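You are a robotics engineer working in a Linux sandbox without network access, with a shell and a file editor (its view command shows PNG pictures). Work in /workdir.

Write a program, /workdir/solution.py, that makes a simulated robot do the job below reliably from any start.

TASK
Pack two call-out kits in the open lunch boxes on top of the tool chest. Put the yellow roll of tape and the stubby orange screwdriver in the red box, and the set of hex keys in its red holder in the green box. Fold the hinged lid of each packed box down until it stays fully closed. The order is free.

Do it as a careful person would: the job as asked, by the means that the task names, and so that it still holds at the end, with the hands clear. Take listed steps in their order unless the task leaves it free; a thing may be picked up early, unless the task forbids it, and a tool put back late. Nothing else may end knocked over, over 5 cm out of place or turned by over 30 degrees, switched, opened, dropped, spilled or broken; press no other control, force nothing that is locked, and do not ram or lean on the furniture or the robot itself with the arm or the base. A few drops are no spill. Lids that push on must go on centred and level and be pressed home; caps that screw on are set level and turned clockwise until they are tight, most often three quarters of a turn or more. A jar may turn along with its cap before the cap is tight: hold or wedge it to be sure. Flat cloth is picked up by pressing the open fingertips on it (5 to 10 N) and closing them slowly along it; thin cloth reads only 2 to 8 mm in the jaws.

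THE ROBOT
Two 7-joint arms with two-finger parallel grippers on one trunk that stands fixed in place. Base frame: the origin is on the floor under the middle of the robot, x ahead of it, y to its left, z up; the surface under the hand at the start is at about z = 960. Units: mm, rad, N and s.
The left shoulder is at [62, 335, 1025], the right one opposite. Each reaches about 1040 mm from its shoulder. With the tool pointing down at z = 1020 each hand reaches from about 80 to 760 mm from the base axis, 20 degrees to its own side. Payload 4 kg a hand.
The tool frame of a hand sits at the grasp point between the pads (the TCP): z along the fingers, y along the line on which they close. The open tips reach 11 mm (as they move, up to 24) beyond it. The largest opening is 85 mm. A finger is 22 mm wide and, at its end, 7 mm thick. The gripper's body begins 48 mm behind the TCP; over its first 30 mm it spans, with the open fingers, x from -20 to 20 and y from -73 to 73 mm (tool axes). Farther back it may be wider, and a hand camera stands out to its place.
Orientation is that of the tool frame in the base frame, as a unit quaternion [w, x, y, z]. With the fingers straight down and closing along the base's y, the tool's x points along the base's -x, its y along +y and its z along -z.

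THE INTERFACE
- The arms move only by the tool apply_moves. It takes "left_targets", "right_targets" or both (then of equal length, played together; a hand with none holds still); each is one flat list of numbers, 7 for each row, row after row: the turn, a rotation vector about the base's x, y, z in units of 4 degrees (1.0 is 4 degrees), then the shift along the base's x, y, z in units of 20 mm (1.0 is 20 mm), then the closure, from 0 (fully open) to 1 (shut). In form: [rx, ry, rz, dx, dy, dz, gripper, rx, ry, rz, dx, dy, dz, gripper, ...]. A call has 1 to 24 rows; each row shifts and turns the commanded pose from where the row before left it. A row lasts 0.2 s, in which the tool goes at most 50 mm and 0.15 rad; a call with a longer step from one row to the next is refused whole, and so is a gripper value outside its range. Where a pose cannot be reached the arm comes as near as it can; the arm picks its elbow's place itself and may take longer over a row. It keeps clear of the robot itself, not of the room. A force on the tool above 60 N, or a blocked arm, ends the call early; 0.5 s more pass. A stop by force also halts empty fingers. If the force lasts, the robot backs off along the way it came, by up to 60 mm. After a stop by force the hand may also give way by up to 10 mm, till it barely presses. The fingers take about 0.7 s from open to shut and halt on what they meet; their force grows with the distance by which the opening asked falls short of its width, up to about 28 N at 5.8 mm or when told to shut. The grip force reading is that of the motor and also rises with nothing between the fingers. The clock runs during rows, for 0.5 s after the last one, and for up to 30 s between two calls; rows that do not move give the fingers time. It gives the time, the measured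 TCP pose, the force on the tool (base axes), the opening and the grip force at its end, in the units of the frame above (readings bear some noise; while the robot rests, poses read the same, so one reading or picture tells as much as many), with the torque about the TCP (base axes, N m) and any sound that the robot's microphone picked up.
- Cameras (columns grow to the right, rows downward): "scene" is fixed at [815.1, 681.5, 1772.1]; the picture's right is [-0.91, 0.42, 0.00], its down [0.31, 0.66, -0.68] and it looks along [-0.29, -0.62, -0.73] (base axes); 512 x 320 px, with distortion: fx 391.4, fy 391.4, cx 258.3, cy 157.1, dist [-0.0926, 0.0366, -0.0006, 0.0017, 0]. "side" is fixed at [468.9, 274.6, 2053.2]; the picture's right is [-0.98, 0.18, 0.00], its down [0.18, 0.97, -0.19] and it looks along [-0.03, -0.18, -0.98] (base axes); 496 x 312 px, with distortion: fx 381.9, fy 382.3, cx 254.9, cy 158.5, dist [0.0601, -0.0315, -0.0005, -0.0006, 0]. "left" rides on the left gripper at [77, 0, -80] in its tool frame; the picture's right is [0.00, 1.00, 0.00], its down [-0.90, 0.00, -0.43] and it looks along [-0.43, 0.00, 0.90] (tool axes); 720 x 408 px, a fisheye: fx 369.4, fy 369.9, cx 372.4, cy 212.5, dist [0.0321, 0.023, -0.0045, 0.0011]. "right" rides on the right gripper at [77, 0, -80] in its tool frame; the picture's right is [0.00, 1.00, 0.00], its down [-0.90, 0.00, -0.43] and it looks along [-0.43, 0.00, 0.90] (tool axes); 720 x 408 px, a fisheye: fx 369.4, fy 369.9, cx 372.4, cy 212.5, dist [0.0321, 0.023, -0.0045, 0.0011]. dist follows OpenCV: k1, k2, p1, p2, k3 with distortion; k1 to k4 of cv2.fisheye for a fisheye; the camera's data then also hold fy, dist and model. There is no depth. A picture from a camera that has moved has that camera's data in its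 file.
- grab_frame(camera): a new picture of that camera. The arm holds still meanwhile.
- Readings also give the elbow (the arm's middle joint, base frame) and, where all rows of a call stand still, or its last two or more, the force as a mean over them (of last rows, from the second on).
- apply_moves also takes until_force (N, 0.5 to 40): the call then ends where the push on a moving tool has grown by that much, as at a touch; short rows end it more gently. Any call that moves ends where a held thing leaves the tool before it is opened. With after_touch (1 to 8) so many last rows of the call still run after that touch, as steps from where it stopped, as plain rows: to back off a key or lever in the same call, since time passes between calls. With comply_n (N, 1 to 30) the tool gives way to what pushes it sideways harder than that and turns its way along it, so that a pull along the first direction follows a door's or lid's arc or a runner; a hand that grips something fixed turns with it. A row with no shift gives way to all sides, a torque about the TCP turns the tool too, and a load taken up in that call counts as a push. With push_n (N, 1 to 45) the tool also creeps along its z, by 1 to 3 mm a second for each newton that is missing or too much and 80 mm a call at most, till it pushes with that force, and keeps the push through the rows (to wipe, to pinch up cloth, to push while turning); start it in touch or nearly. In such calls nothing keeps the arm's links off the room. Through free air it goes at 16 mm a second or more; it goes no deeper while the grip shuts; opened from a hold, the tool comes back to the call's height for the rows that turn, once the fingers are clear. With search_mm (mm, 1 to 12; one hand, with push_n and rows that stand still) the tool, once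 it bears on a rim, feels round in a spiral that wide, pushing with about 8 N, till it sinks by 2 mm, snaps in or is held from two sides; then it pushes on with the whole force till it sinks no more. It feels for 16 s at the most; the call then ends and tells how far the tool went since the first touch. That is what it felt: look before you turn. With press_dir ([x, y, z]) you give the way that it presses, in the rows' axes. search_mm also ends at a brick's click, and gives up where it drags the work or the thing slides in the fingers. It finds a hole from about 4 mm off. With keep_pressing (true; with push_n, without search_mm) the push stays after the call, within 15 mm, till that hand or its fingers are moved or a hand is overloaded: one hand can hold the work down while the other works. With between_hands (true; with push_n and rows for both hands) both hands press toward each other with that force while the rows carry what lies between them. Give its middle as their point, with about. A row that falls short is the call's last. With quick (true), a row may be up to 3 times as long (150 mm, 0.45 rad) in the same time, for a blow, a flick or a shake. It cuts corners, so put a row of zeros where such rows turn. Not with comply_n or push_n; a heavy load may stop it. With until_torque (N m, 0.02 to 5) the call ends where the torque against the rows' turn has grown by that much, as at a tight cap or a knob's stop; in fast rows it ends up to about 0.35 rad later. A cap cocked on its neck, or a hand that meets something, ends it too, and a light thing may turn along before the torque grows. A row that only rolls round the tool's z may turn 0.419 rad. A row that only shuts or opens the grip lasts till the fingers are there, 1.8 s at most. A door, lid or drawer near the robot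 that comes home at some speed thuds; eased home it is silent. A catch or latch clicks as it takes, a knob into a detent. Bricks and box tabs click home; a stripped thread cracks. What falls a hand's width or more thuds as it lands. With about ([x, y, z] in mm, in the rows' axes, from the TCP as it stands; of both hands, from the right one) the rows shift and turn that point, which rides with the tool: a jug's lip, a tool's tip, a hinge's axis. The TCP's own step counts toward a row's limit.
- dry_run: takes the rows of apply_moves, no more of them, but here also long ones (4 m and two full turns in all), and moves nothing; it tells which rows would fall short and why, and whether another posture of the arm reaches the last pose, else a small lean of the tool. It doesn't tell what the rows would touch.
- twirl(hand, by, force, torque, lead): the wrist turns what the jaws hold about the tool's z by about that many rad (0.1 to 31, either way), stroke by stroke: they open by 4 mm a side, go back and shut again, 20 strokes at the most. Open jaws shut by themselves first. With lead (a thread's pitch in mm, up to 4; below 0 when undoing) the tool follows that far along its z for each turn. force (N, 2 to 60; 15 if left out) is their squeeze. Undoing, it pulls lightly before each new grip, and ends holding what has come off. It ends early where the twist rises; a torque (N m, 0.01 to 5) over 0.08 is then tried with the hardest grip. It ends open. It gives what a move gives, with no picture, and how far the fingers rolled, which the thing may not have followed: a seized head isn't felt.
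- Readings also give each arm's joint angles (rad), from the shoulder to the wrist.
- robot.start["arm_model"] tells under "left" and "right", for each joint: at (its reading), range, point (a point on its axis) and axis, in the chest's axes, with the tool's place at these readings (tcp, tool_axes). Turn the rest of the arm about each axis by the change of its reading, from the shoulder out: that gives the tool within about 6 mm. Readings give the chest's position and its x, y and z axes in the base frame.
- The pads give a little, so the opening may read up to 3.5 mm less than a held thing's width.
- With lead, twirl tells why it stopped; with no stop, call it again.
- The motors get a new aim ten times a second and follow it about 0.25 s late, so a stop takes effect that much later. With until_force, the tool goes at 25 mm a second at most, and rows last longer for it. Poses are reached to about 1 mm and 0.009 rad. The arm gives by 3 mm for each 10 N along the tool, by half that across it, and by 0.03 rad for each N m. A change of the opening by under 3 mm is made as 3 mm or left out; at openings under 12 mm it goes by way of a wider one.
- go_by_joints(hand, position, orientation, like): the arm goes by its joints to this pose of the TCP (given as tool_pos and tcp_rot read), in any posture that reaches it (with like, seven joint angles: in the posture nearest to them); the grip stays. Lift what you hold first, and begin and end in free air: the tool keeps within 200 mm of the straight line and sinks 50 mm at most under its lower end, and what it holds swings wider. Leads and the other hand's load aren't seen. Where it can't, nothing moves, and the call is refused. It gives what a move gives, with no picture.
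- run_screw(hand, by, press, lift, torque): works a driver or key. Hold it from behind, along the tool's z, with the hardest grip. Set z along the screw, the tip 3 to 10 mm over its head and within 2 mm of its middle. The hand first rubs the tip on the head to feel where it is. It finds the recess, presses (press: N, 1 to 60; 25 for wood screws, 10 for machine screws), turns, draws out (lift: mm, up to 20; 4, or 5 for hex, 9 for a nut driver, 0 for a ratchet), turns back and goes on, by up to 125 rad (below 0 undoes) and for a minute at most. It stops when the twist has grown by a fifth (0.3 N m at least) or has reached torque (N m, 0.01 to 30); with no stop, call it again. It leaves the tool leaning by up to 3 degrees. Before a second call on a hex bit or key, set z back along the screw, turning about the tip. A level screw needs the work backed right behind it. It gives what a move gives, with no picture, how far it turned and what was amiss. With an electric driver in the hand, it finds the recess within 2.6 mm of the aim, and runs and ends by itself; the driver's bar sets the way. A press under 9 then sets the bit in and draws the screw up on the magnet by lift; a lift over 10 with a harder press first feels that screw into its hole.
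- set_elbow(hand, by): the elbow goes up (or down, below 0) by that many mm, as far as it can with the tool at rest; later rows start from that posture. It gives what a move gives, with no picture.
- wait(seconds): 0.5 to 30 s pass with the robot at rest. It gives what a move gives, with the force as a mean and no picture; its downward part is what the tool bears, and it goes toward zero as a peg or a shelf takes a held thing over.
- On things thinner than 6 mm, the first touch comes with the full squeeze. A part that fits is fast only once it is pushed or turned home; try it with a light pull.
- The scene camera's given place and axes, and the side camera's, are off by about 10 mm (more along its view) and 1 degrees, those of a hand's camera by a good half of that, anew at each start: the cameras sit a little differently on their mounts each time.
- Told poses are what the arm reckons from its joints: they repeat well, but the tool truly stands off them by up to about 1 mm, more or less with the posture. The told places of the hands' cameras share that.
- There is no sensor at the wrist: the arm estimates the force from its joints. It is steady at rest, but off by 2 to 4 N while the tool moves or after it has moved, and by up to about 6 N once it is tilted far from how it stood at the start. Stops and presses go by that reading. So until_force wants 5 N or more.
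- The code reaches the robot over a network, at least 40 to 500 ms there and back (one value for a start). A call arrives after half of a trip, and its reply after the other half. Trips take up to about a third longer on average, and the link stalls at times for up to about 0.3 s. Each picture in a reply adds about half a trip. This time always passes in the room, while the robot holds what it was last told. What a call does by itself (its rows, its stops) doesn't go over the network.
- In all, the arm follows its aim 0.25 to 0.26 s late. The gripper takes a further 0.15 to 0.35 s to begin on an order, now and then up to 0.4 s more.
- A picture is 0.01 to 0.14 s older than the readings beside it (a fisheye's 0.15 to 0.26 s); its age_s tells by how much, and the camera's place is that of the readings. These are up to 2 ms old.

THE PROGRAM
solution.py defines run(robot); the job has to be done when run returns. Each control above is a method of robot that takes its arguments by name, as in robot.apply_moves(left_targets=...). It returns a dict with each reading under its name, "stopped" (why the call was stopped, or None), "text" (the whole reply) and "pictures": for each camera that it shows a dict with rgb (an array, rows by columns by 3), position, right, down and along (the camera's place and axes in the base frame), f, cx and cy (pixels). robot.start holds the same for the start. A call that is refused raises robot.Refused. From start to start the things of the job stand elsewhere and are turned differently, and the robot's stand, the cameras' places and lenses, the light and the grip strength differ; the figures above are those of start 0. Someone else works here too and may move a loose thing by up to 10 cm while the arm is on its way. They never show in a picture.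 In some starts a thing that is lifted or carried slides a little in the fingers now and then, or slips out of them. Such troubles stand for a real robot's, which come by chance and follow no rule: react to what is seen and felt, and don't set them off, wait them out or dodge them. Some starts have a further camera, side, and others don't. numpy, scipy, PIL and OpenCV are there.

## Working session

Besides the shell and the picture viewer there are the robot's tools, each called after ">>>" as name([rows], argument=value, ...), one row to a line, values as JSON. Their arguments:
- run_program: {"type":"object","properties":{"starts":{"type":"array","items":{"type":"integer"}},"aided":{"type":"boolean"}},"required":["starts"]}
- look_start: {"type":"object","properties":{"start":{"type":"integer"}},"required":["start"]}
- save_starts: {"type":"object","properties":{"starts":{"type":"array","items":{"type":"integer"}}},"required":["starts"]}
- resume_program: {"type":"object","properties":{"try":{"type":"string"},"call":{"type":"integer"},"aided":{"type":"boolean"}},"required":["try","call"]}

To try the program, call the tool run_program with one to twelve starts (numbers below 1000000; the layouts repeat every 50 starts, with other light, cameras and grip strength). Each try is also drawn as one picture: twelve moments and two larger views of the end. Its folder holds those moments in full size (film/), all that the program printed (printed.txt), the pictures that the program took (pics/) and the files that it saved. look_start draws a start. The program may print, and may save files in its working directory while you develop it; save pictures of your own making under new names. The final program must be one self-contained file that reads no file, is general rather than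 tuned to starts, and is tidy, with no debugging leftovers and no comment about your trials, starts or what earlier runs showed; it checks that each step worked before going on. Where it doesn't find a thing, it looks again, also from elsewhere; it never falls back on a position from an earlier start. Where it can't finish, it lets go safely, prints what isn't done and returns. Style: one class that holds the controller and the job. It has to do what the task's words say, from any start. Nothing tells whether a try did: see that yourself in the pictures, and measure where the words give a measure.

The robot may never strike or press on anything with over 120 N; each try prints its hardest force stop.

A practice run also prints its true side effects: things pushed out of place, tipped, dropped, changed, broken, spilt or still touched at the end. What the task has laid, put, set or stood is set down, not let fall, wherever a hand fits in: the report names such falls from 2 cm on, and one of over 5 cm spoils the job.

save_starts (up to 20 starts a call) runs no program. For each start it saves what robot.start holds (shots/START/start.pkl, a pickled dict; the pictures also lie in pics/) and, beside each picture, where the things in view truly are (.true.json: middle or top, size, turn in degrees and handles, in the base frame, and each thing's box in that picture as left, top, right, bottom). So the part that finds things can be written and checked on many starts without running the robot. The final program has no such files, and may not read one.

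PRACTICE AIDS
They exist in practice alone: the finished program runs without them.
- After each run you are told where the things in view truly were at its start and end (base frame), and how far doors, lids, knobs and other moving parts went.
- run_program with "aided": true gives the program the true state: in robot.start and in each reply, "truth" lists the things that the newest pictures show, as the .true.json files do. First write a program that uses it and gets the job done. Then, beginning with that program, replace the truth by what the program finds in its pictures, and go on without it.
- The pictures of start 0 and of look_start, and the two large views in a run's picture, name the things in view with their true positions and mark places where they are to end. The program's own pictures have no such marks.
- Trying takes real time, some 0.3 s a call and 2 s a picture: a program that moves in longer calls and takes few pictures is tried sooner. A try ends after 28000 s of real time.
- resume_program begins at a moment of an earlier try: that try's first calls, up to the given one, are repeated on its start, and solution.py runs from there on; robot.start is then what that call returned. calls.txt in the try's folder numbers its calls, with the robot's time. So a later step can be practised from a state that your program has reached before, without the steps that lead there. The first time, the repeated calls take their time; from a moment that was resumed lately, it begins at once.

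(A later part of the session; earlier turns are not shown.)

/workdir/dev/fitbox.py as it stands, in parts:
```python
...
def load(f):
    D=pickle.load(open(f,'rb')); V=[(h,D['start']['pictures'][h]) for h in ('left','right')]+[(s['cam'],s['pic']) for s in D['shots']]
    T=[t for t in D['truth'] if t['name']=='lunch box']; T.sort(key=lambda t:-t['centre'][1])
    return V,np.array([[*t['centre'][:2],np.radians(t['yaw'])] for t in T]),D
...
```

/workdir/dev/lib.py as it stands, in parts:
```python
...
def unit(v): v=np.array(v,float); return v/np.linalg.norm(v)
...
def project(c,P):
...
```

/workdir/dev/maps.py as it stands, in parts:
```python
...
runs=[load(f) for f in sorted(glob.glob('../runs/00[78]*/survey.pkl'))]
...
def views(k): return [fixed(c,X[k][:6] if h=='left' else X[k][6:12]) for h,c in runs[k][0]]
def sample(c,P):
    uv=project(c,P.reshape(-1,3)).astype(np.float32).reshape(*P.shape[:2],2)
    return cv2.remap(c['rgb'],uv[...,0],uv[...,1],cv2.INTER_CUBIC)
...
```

View /tmp/a.png

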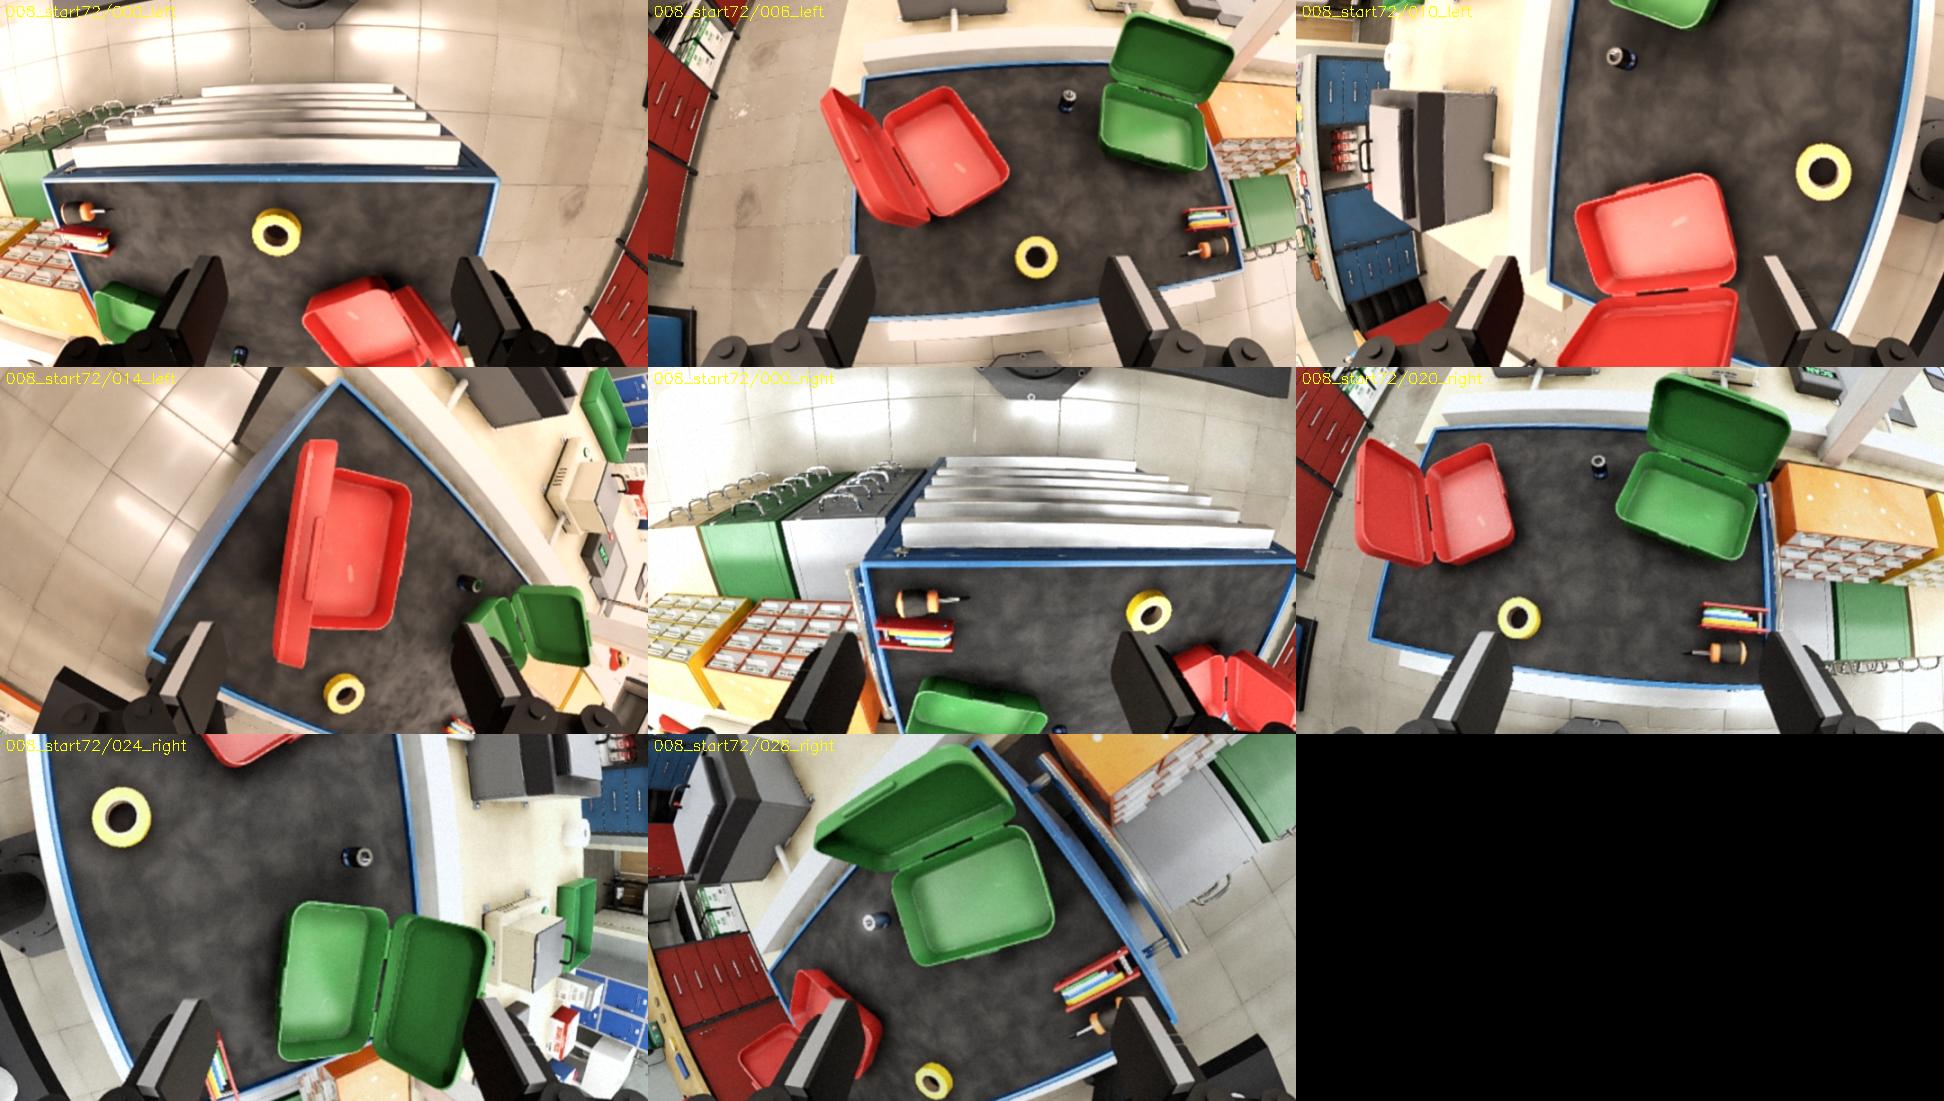

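View /tmp/b.png

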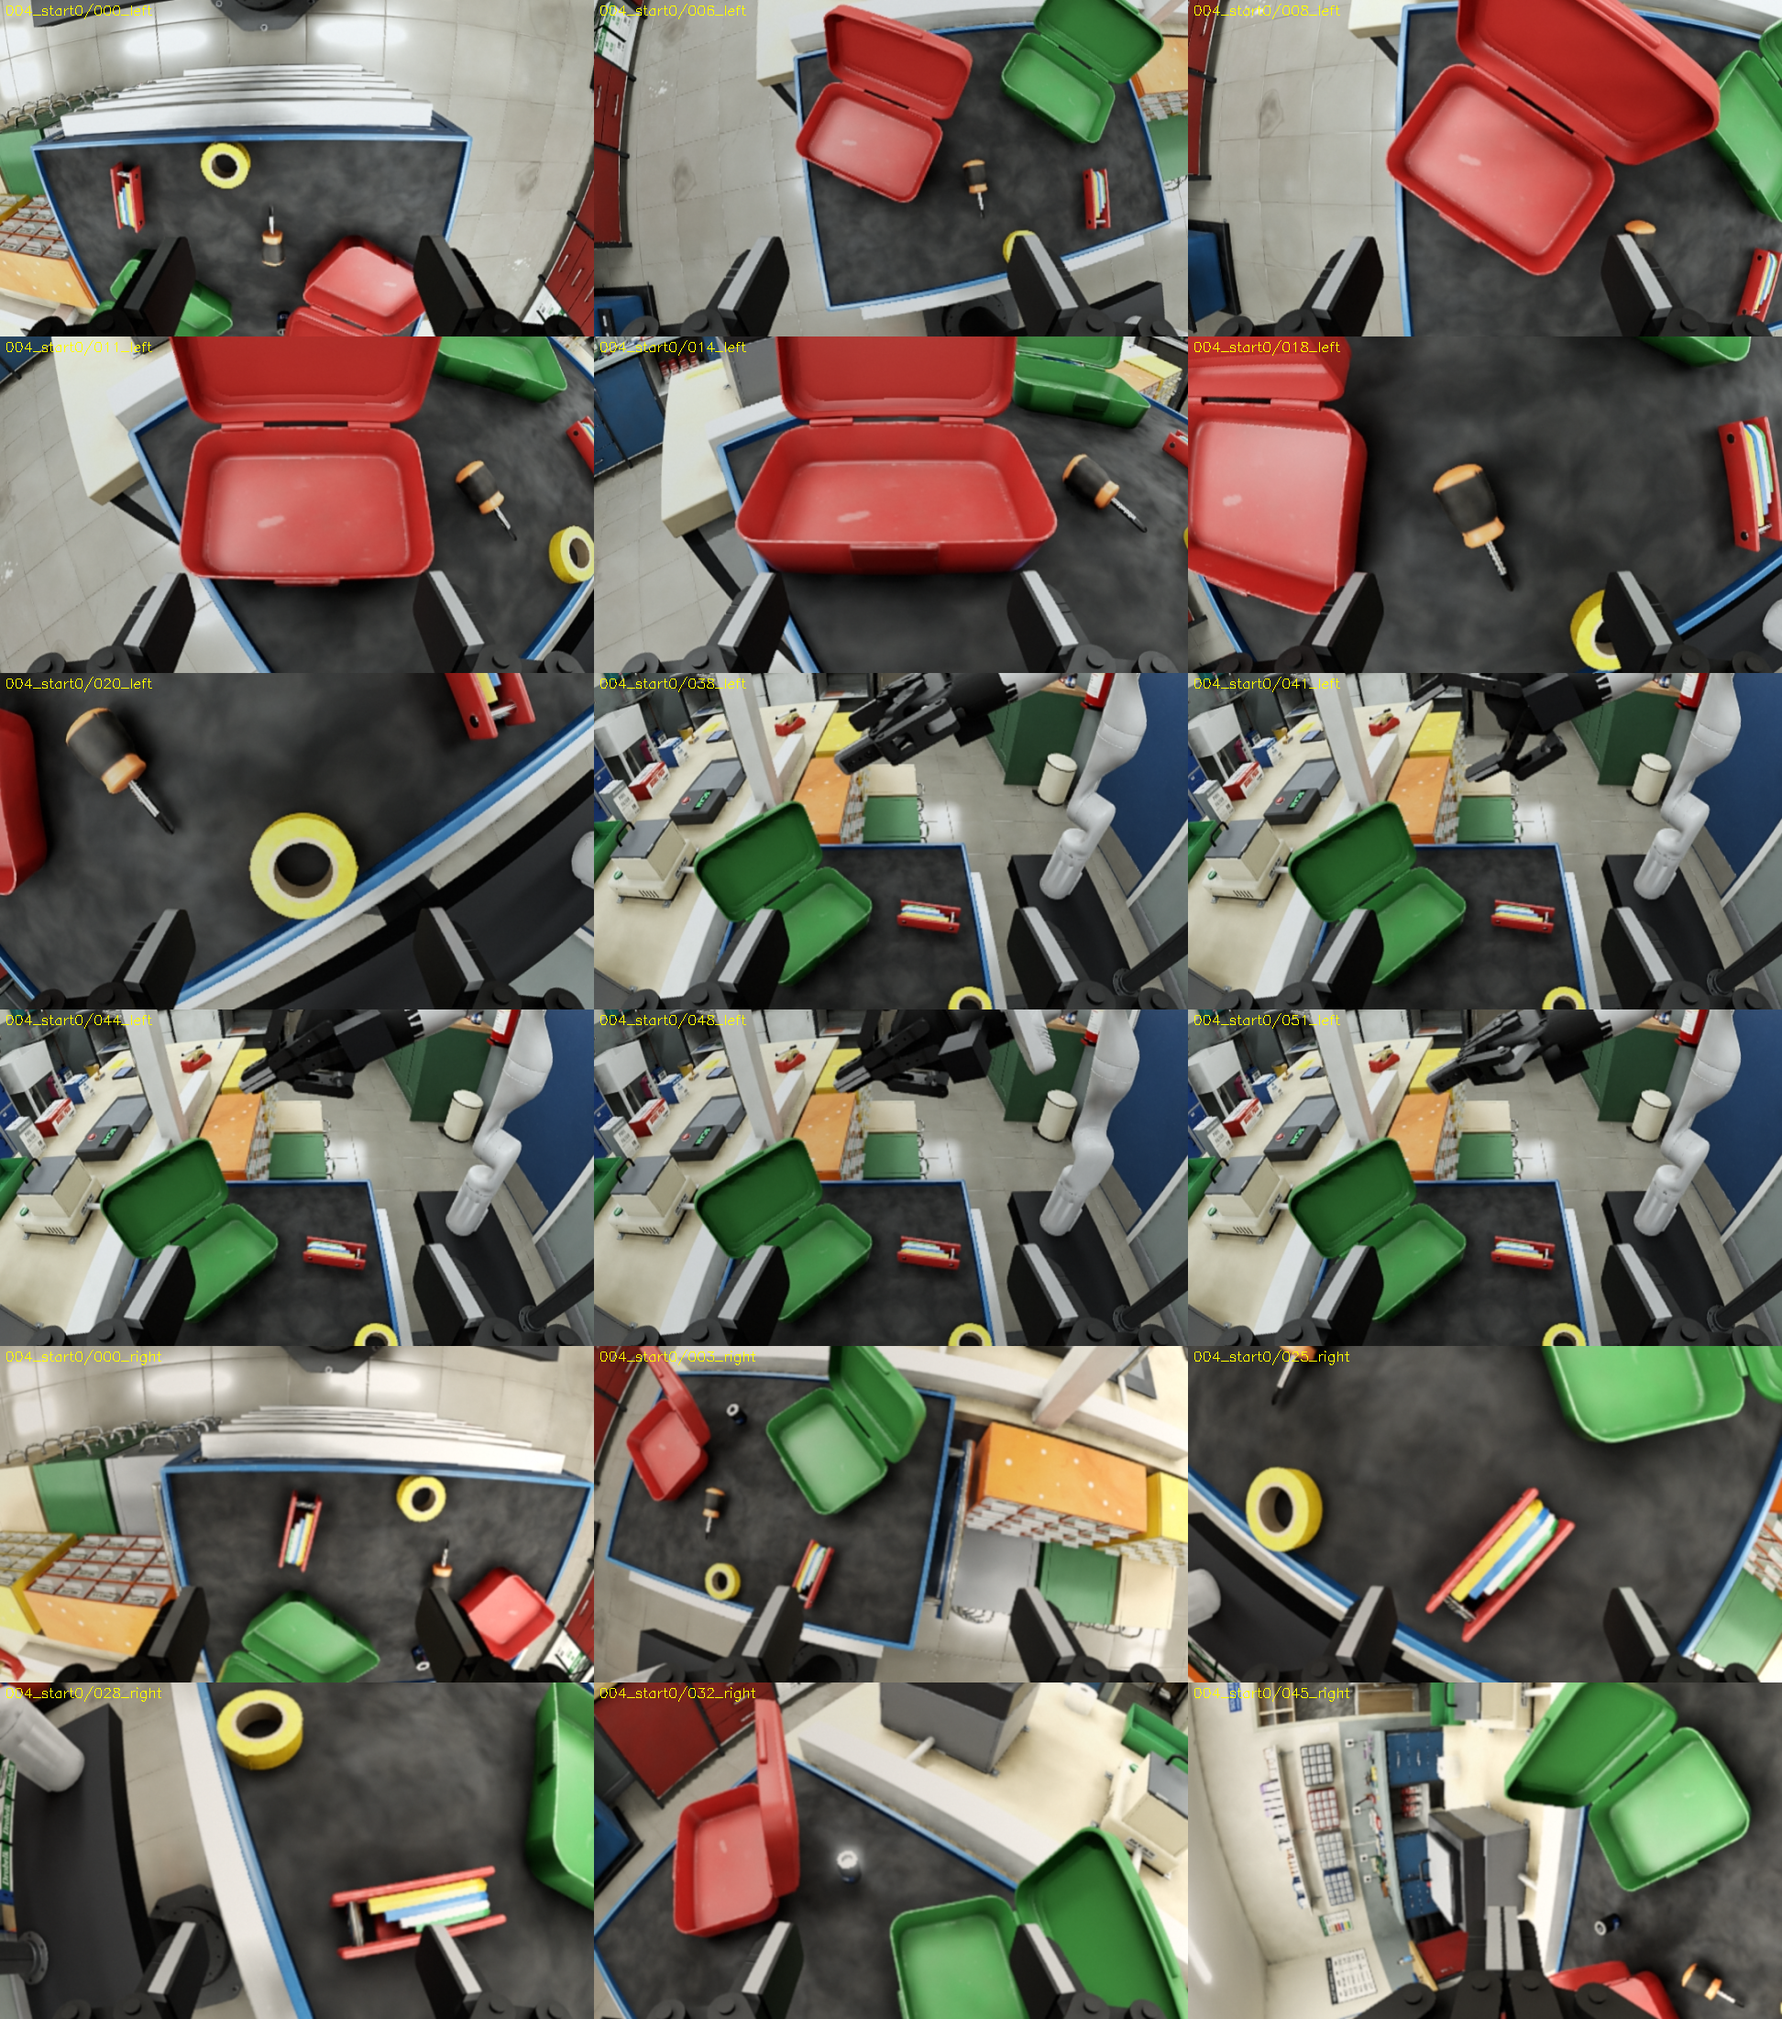

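```bash
cd /workdir/dev; cat > items.py <<'E'
from maps import *
rows=[]
for name,z in (('insulating tape',979),('stubby screwdriver',980),('hex key set',987),('wheel socket',1000)):
    ims=[]
    for k in range(len(runs)):
        T=[t for t in runs[k][2]['truth'] if t['name']==name]
        if not T: ims.append(np.zeros((150,280,3),np.uint8)); continue
        t=T[0]; V=views(k); c=min(V,key=lambda c:np.hypot(*(np.array(c['position'][:2])-t['centre'][:2]))+1000*(not (20<project(c,t['centre'])[0][1]<280)))
        u,v=np.meshgrid(np.arange(-70,70,.5),np.arange(37.5,-37.5,-.5))
        P=np.stack([u,v,0*u],-1)@rv([0,0,np.radians(t['yaw'])]).T+[*t['centre'][:2],z]
        im=sample(c,P)[:,:,::-1].copy(); im[75,::4]=255; im[::4,140]=255; im[70:80,::20]=(255,255,0); im[15::20,135:145]=(255,255,0); ims.append(im)
    ims.append(0*ims[0]); rows+= [np.hstack(ims[:6]),np.hstack(ims[6:])]
cv2.imwrite('/tmp/a.png',np.vstack(rows))
E
python3 items.py; python3 - <<'E'
import cv2,numpy as np
a=cv2.imread('/workdir/runs/004_start0/pics/020_left.png')[20:220,50:250]; b=cv2.imread('/workdir/runs/004_start0/pics/018_left.png')[130:330,260:460]
c=cv2.imread('/workdir/runs/004_start0/pics/025_right.png')[160:400,250:490]; d=cv2.imread('/workdir/runs/004_start0/pics/028_right.png')[160:400,385:625]
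cv2.imwrite('/tmp/b.png',np.hstack([cv2.resize(x,(480,480),interpolation=cv2.INTER_CUBIC) for x in (a,b,c,d)]))
E
```

```text
(no output)
```

View /tmp/a.png

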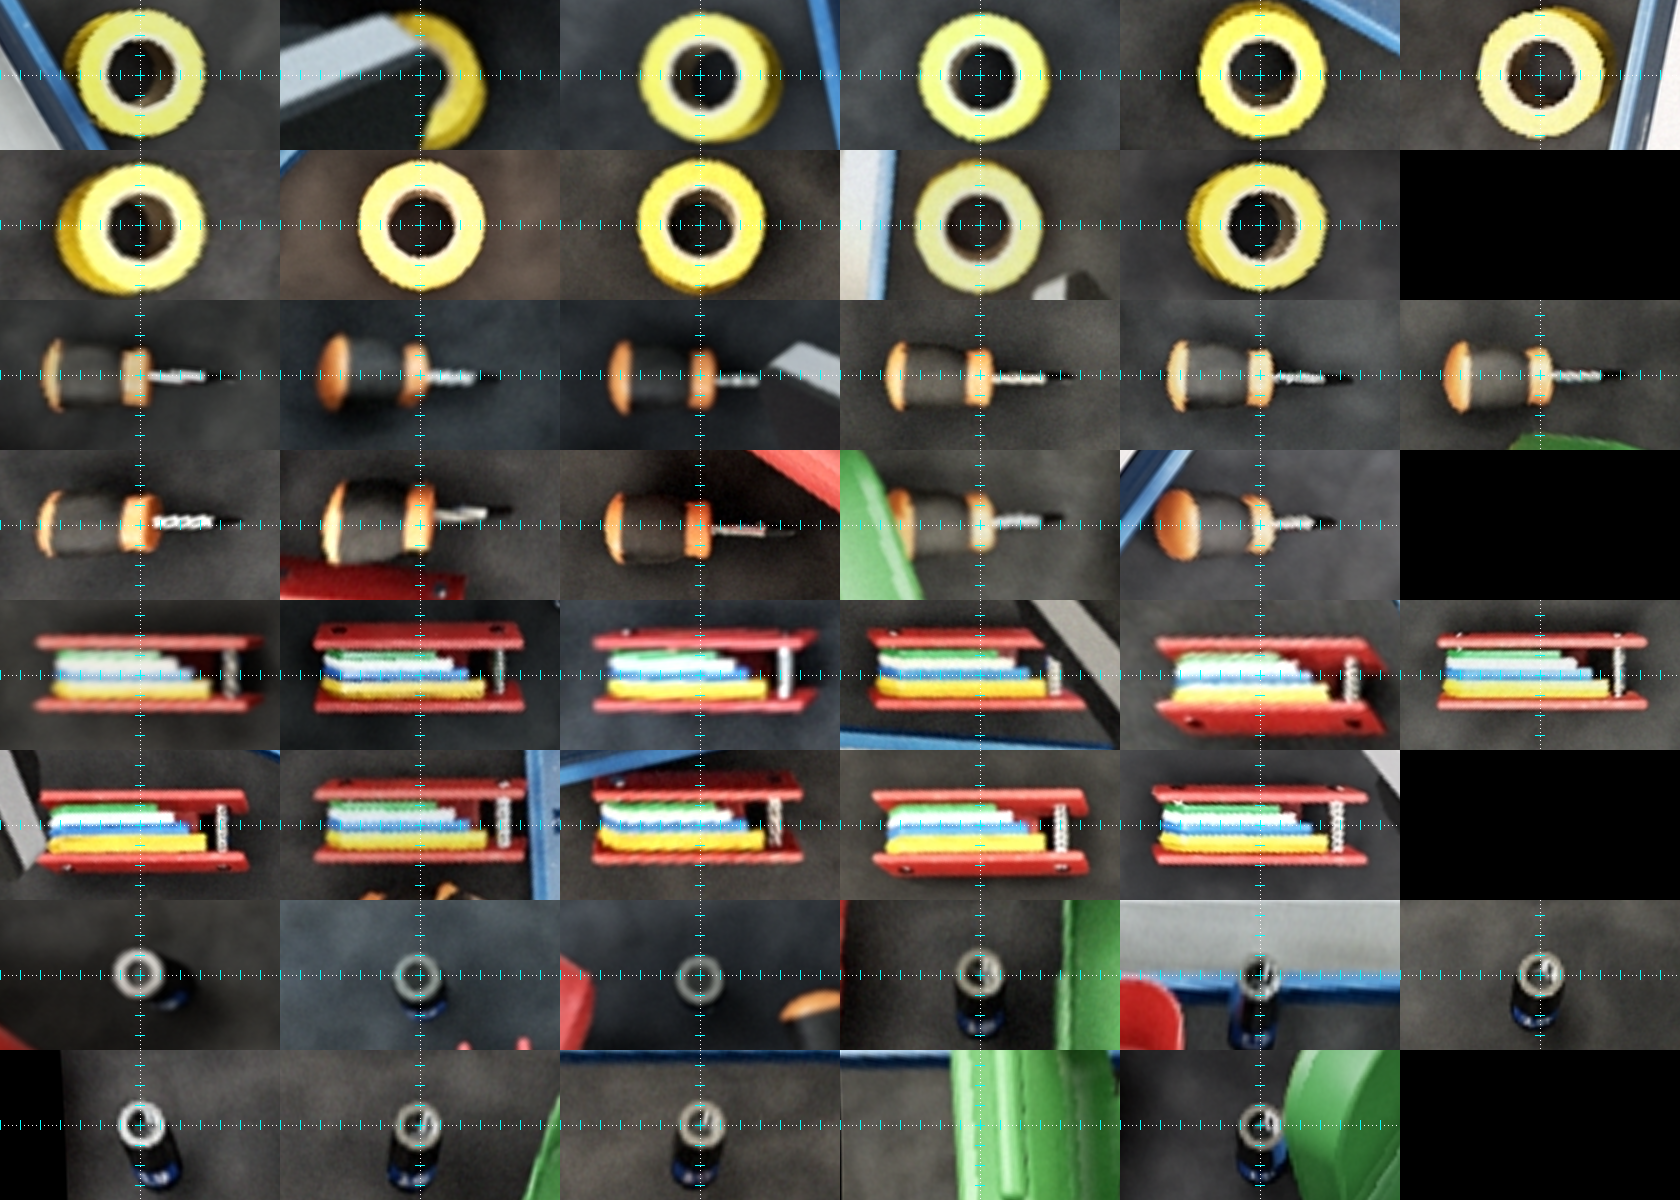

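View /tmp/b.png

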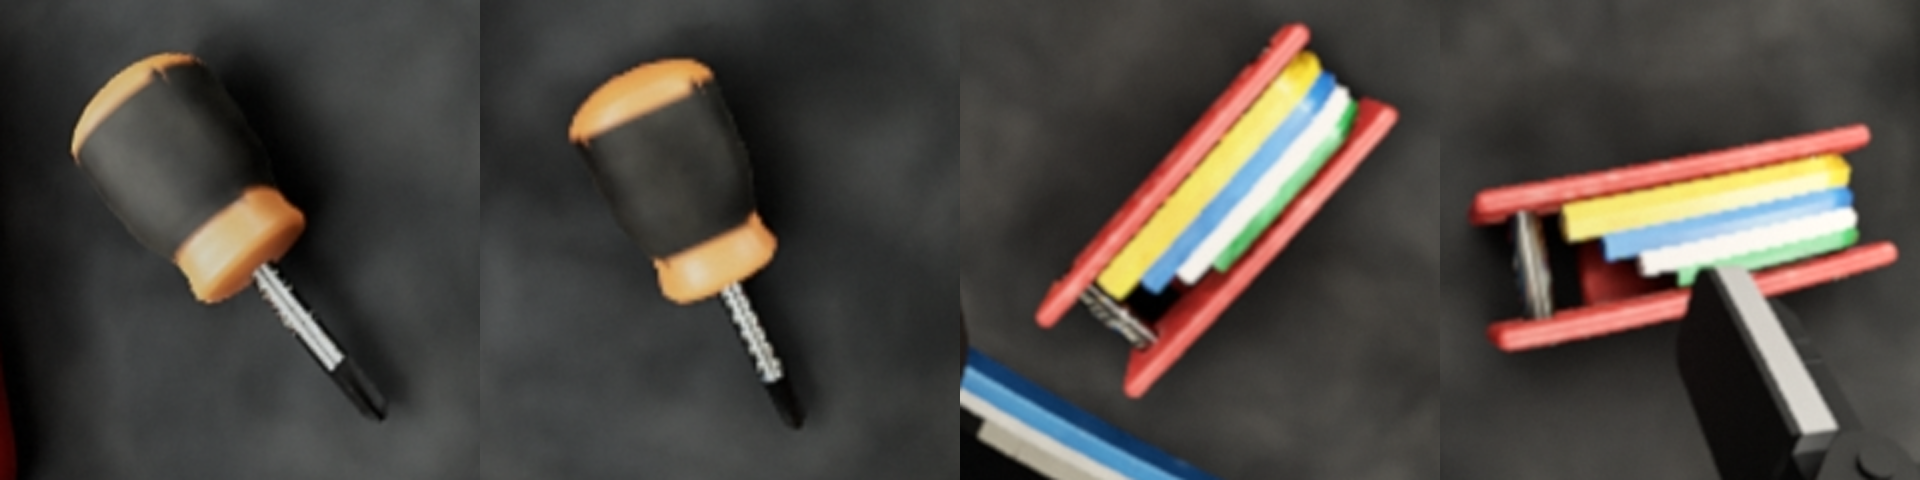

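```bash
cd /workdir/dev; cat > colstat.py <<'E'
from maps import *
import collections
S=collections.defaultdict(list)
def ringp(r,z,n=12): t=np.arange(n)*2*np.pi/n; return np.c_[r*np.cos(t),r*np.sin(t),z+0*t]
def line(x0,x1,y,z,n=6): return np.c_[np.linspace(x0,x1,n),np.full(n,y),np.full(n,z)]
def arc(x,r): t=np.radians([-35,0,35]); return np.c_[np.full(3,x),r*np.sin(t),16.5+r*np.cos(t)]
M={'insulating tape':{'tape top':ringp(25,19),'core':ringp(17.5,19)},
'stubby screwdriver':{'cap':arc(-43,15),'collar':arc(-1,13.5),'grip':arc(-24,17),'shaft':line(12,28,0,17)},
'hex key set':{'plate':np.r_[line(-45,45,16,28),line(-45,45,-16,28)],'ky':line(-35,25,-8,26),'kb':line(-35,15,0,26),'kw':line(-35,10,6,26),'kg':line(-35,0,10.5,26)},
'wheel socket':{'ring':ringp(10,40),'matnear':ringp(22,40)}}
for k in range(len(runs)):
    for c in views(k):
        im=c['rgb'].astype(np.float32); V=im.max(2); Sx=(V-im.min(2))/np.maximum(V,1)
        m=(Sx<0.35)&(V>25); th=np.percentile(V[m],35); g=np.median(im[m&(V<th)],0); S['gain'].append(np.r_[g/g.mean(),g.mean()])
        for t in runs[k][2]['truth']:
            for n,P in M.get(t['name'],{}).items():
                Q=P@rv([0,0,np.radians(t['yaw'])]).T+[*t['centre'][:2],960]; uv=project(c,Q)
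                d=unit(Q.mean(0)-c['position'])
                if d[2]>-0.8 or uv[:,1].max()>270 or uv.min()<2 or uv[:,0].max()>715: continue
                px=np.stack([map_coordinates(im[...,j],[uv[:,1],uv[:,0]],order=1) for j in range(3)],1)
                for wb in (0,1):
                    q=np.median(px,0)*((g.mean()/g)**wb); h=cv2.cvtColor(q[None,None].astype(np.float32),cv2.COLOR_RGB2HSV)[0,0]
                    S[n,wb].append([(h[0]+60)%360-60,h[1]*100,h[2],h[1]*h[2],100*h[2]/g.mean()])
np.set_printoptions(precision=2,suppress=True,linewidth=200)
print(np.percentile(S.pop('gain'),[0,10,50,90,100],axis=0).T)
for n,v in S.items(): p=np.percentile(v,[5,20,50,80,95],axis=0).T.round().astype(int); print(n,len(v),'H',p[0],'S',p[1],'V',p[2],'C',p[3],'rel',p[4])
E
python3 colstat.py; python3 - <<'E'
import pickle,numpy as np
np.set_printoptions(precision=2,suppress=True,linewidth=200)
s=pickle.load(open('/workdir/shots/0/start.pkl','rb'))
for h in ('left','right'):
    print({k:np.array(v).round(2).tolist() for k,v in s['arm_model'][h].items()})
print([k for k in s])
D=pickle.load(open('/workdir/runs/008_start72/survey.pkl','rb'))
for x in D['shots']: h=x['cam']; print(h,x['read'][h+'_tool_pos'],x['read'][h+'_tcp_rot'],x['read'][h+'_joint angles'],x['read'][h+'_elbow'],x['read']['t'])
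print(D['shots'][0]['read']['text'])
E
```

```text
[[ 0.89  0.92  1.02  1.05  1.14]
 [ 0.98  0.99  1.01  1.02  1.03]
 [ 0.87  0.93  0.97  1.08  1.1 ]
 [39.67 50.63 61.17 72.33 84.67]]
('tape top', 0) 20 H [52 56 60 63 65] S [29 32 44 55 68] V [229 236 249 255 255] C [ 71  79 110 140 148] rel [340 368 395 417 464]
('tape top', 1) 20 H [48 56 59 63 72] S [26 29 46 54 64] V [225 232 245 254 266] C [ 64  72 109 135 151] rel [339 371 392 425 460]
('core', 0) 22 H [36 41 45 53 66] S [13 15 19 28 32] V [171 180 189 209 221] C [23 29 38 47 58] rel [249 291 313 339 380]
('core', 1) 22 H [33 41 43 54 60] S [ 6 13 18 23 36] V [169 179 192 208 217] C [12 25 35 40 58] rel [252 290 313 334 355]
('plate', 0) 12 H [-1  2  6  7  8] S [37 39 46 53 55] V [153 201 220 249 254] C [ 65  90 102 114 130] rel [263 315 351 409 464]
('plate', 1) 12 H [0 1 2 4 8] S [32 40 50 52 56] V [165 202 221 246 260] C [ 68  83 103 116 132] rel [276 305 343 409 507]
('ky', 0) 15 H [45 51 56 59 60] S [34 45 51 57 65] V [231 238 248 254 255] C [ 86 106 125 144 162] rel [310 361 405 459 537]
('ky', 1) 15 H [36 48 56 59 61] S [34 44 53 59 62] V [229 235 248 257 276] C [ 82 107 131 145 161] rel [305 354 396 493 582]
('kb', 0) 17 H [198 202 205 209 211] S [20 27 42 47 53] V [199 215 233 240 246] C [ 43  58  97 106 120] rel [295 341 378 427 501]
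('kb', 1) 17 H [184 202 210 211 217] S [ 8 27 40 50 57] V [205 211 234 245 258] C [ 17  63  93 118 134] rel [310 361 373 437 474]
('kw', 0) 17 H [ 86 119 138 159 187] S [ 3  4  7 16 20] V [221 237 245 255 255] C [ 6  9 16 36 49] rel [312 369 392 463 538]
('kw', 1) 17 H [ 33  94 149 216 234] S [ 2  5 11 16 21] V [221 234 244 263 267] C [ 5 11 29 38 48] rel [319 369 388 472 555]
('kg', 0) 18 H [ 65  90 118 134 142] S [15 22 33 41 47] V [ 96 140 178 212 232] C [30 37 56 70 73] rel [178 205 310 385 432]
('kg', 1) 18 H [ 47  77 112 135 144] S [14 25 31 42 43] V [ 96 138 176 213 228] C [29 35 52 64 71] rel [174 203 306 381 428]
('collar', 0) 32 H [26 35 40 45 49] S [23 28 38 44 56] V [210 226 240 255 255] C [ 53  69  89 106 137] rel [327 357 411 439 480]
('collar', 1) 32 H [25 34 37 44 48] S [14 26 35 47 57] V [214 227 240 250 267] C [ 32  63  84 114 138] rel [324 346 410 444 463]
('grip', 0) 31 H [ 24  36  46 150 187] S [ 3  6 12 16 35] V [ 61  74  91 103 123] C [ 2  5 11 15 39] rel [113 134 150 172 192]
('grip', 1) 31 H [21 26 32 41 89] S [ 3  7  8 11 27] V [ 63  70  90  99 122] C [ 3  5  7  9 31] rel [117 133 149 167 192]
('shaft', 0) 31 H [ 16  40  58 165 192] S [ 1  3  4  8 23] V [ 91 132 182 215 228] C [ 2  4  8 14 38] rel [144 244 301 348 389]
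('shaft', 1) 31 H [ -1  26 139 228 266] S [ 1  2  4 10 16] V [ 87 135 185 217 230] C [ 1  3  8 21 26] rel [141 253 298 355 390]
('cap', 0) 30 H [26 30 34 40 98] S [30 37 51 60 68] V [158 190 223 240 254] C [ 56  70 103 140 155] rel [244 302 369 413 447]
('cap', 1) 30 H [ 23  29  33  39 100] S [30 38 48 63 65] V [166 191 219 239 257] C [ 59  73 102 141 164] rel [244 304 371 408 468]
('ring', 0) 28 H [ 33  42  55 112 188] S [ 4  5  9 14 48] V [105 122 154 184 212] C [ 5  7 11 21 68] rel [174 218 254 311 344]
('ring', 1) 28 H [ 29  43 103 183 213] S [ 2  3  5 13 48] V [105 123 153 180 211] C [ 3  4  8 20 67] rel [170 215 255 305 340]
('matnear', 0) 28 H [  5  26  70 205 243] S [ 2  5  8 19 50] V [ 43  55  64  77 160] C [ 1  3  5 14 67] rel [ 76  98 111 125 234]
('matnear', 1) 28 H [-15 120 199 245 260] S [ 1  2  4  7 49] V [ 42  54  64  72 158] C [ 0  1  2  4 65] rel [ 75  97 107 119 231]Traceback (most recent call last):
  File "<stdin>", line 5, in <module>
numpy._core._exceptions._UFuncOutputCastingError: Cannot cast ufunc 'multiply' output from dtype('float64') to dtype('bool') with casting rule 'same_kind'
```

```bash
cd /workdir; python3 - <<'E'
import pickle,numpy as np
np.set_printoptions(precision=2,suppress=True,linewidth=200)
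s=pickle.load(open('/workdir/shots/0/start.pkl','rb'))
for h in ('left','right'):
    print(s['arm_model'][h])
print([k for k in s])
D=pickle.load(open('/workdir/runs/008_start72/survey.pkl','rb'))
for x in D['shots']: h=x['cam']; print(h,x['read'][h+'_tool_pos'],x['read'][h+'_tcp_rot'],x['read'][h+'_joint angles'],x['read'][h+'_elbow'],x['read']['t'])
print(D['shots'][0]['read']['text'])
E
```

```text
{'at': [0.46112, 0.0857, -0.08587, 1.09118, 0.00942, 1.96472, 2.59705], 'range': [[-3.05433, 3.05433], [-2.19911, 2.19911], [-3.05433, 3.05433], [0.03491, 2.53073], [-3.05433, 3.05433], [-2.04204, 2.04204], [-3.05433, 3.05433]], 'point': [[60.0, 330.0, -128.4], [62.4, 334.8, 0.0], [81.4, 332.5, 209.6], [94.2, 319.0, 419.3], [255.6, 214.1, 499.3], [339.2, 163.3, 540.0], [339.3, 163.4, 372.6]], 'axis': [[0.0, 0.0, -1.0], [0.4449, 0.8956, 0.0], [0.0767, -0.0381, 0.9963], [0.5197, 0.8543, -0.0073], [0.7903, -0.4775, 0.384], [0.5167, 0.8562, 0.0013], [0.0009, 0.001, -1.0]], 'slides': [False, False, False, False, False, False, False], 'tcp': [339.4, 163.5, 230.5], 'tool_axes': [[-1.0, -0.0017, -0.0009], [-0.0017, 1.0, 0.001], [0.0009, 0.001, -1.0]]}
{'at': [0.61558, 0.24138, -0.06388, 0.89972, 0.01693, 2.00119, 2.47034], 'range': [[-3.05433, 3.05433], [-2.19911, 2.19911], [-3.05433, 3.05433], [0.03491, 2.53073], [-3.05433, 3.05433], [-2.04204, 2.04204], [-3.05433, 3.05433]], 'point': [[60.0, -330.0, -128.4], [63.1, -334.4, 0.0], [107.8, -310.6, 204.3], [144.9, -276.6, 408.7], [289.3, -153.8, 495.7], [364.6, -93.9, 539.8], [364.5, -93.8, 372.4]], 'axis': [[0.0, 0.0, 1.0], [-0.5775, 0.8164, 0.0], [-0.1951, -0.138, -0.971], [-0.6269, 0.7789, 0.0153], [-0.712, -0.5649, -0.417], [-0.6215, 0.7834, -0.0001], [0.0002, 0.0002, 1.0]], 'slides': [False, False, False, False, False, False,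 False], 'tcp': [364.5, -93.8, 230.3], 'tool_axes': [[-1.0, 0.0007, 0.0002], [0.0007, 1.0, -0.0002], [-0.0002, -0.0002, -1.0]]}
['stopped', 'text', 't', 'left_tool_pos', 'left_tcp_rot', 'left_contact_force', 'left_ft_torque', 'left_finger_gap', 'left_grip_force', 'left_joint angles', 'left_elbow', 'right_tool_pos', 'right_tcp_rot', 'right_contact_force', 'right_ft_torque', 'right_finger_gap', 'right_grip_force', 'right_joint angles', 'right_elbow', 'chest position', 'chest axes', 'pictures', 'arm_model']
left [450.3, 130.0, 1360.0] [0.015, 0.923, -0.042, 0.382] [0.644, -0.077, -0.138, 1.203, 0.469, 1.388, -0.628] [37.1, 354.0, 1444.1] 16.5
left [590.2, 70.2, 1280.2] [-0.099, 0.712, -0.653, 0.24] [0.396, 0.374, -0.188, 0.773, 0.171, 1.482, 0.962] [203.1, 276.0, 1416.9] 24.1
left [610.3, 309.9, 1299.7] [0.14, 0.912, 0.331, 0.198] [0.037, 0.319, 0.161, 0.761, -0.222, 1.6, -0.653] [193.2, 330.9, 1424.1] 31.8
right [450.1, -130.0, 1360.0] [-0.017, 0.924, 0.04, 0.38] [0.62, -0.077, -0.157, 1.199, 0.463, 1.389, -0.628] [35.9, -353.8, 1444.0] 46.6
right [590.0, -70.2, 1280.1] [0.099, 0.714, 0.651, 0.239] [0.386, 0.375, -0.211, 0.773, 0.185, 1.484, 0.948] [204.1, -278.0, 1416.9] 54.1
right [609.7, -309.8, 1300.0] [-0.137, 0.913, -0.33, 0.197] [0.026, 0.323, 0.138, 0.752, -0.206, 1.607, -0.656] [194.0, -332.1, 1424.1] 61.7
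t: 16.5
left_tool_pos: [450.3, 130.0, 1360.0]
left_tcp_rot: [0.015, 0.923, -0.042, 0.382]
left_contact_force: [-1.3, -0.2, -0.2]
left_mean force: [-1.31, -0.14, -0.34]
left_ft_torque: [-0.24, -0.42, 0.06]
left_finger_gap: 85.2
left_grip_force: 0.1
left_joint angles: [0.644, -0.077, -0.138, 1.203, 0.469, 1.388, -0.628]
left_elbow: [37.1, 354.0, 1444.1]
right_tool_pos: [400.2, -400.0, 1329.8]
right_tcp_rot: [-0.115, 0.881, 0.276, 0.366]
right_contact_force: [0.1, 2.1, 1.6]
right_mean force: [0.2, 2.04, 1.53]
right_ft_torque: [-0.17, 0.23, 0.12]
right_finger_gap: 85.2
right_grip_force: 0.0
right_joint angles: [-0.469, -0.122, 0.34, 1.346, -0.745, 1.714, 1.23]
right_elbow: [13.9, -313.0, 1442.9]
chest position: [-0.0, 0.0, 1024.9]
chest axes: [[1.0, 0.0, 0.0], [0.0, 1.0, 0.0], [0.0, 0.0, 1.0]]
```

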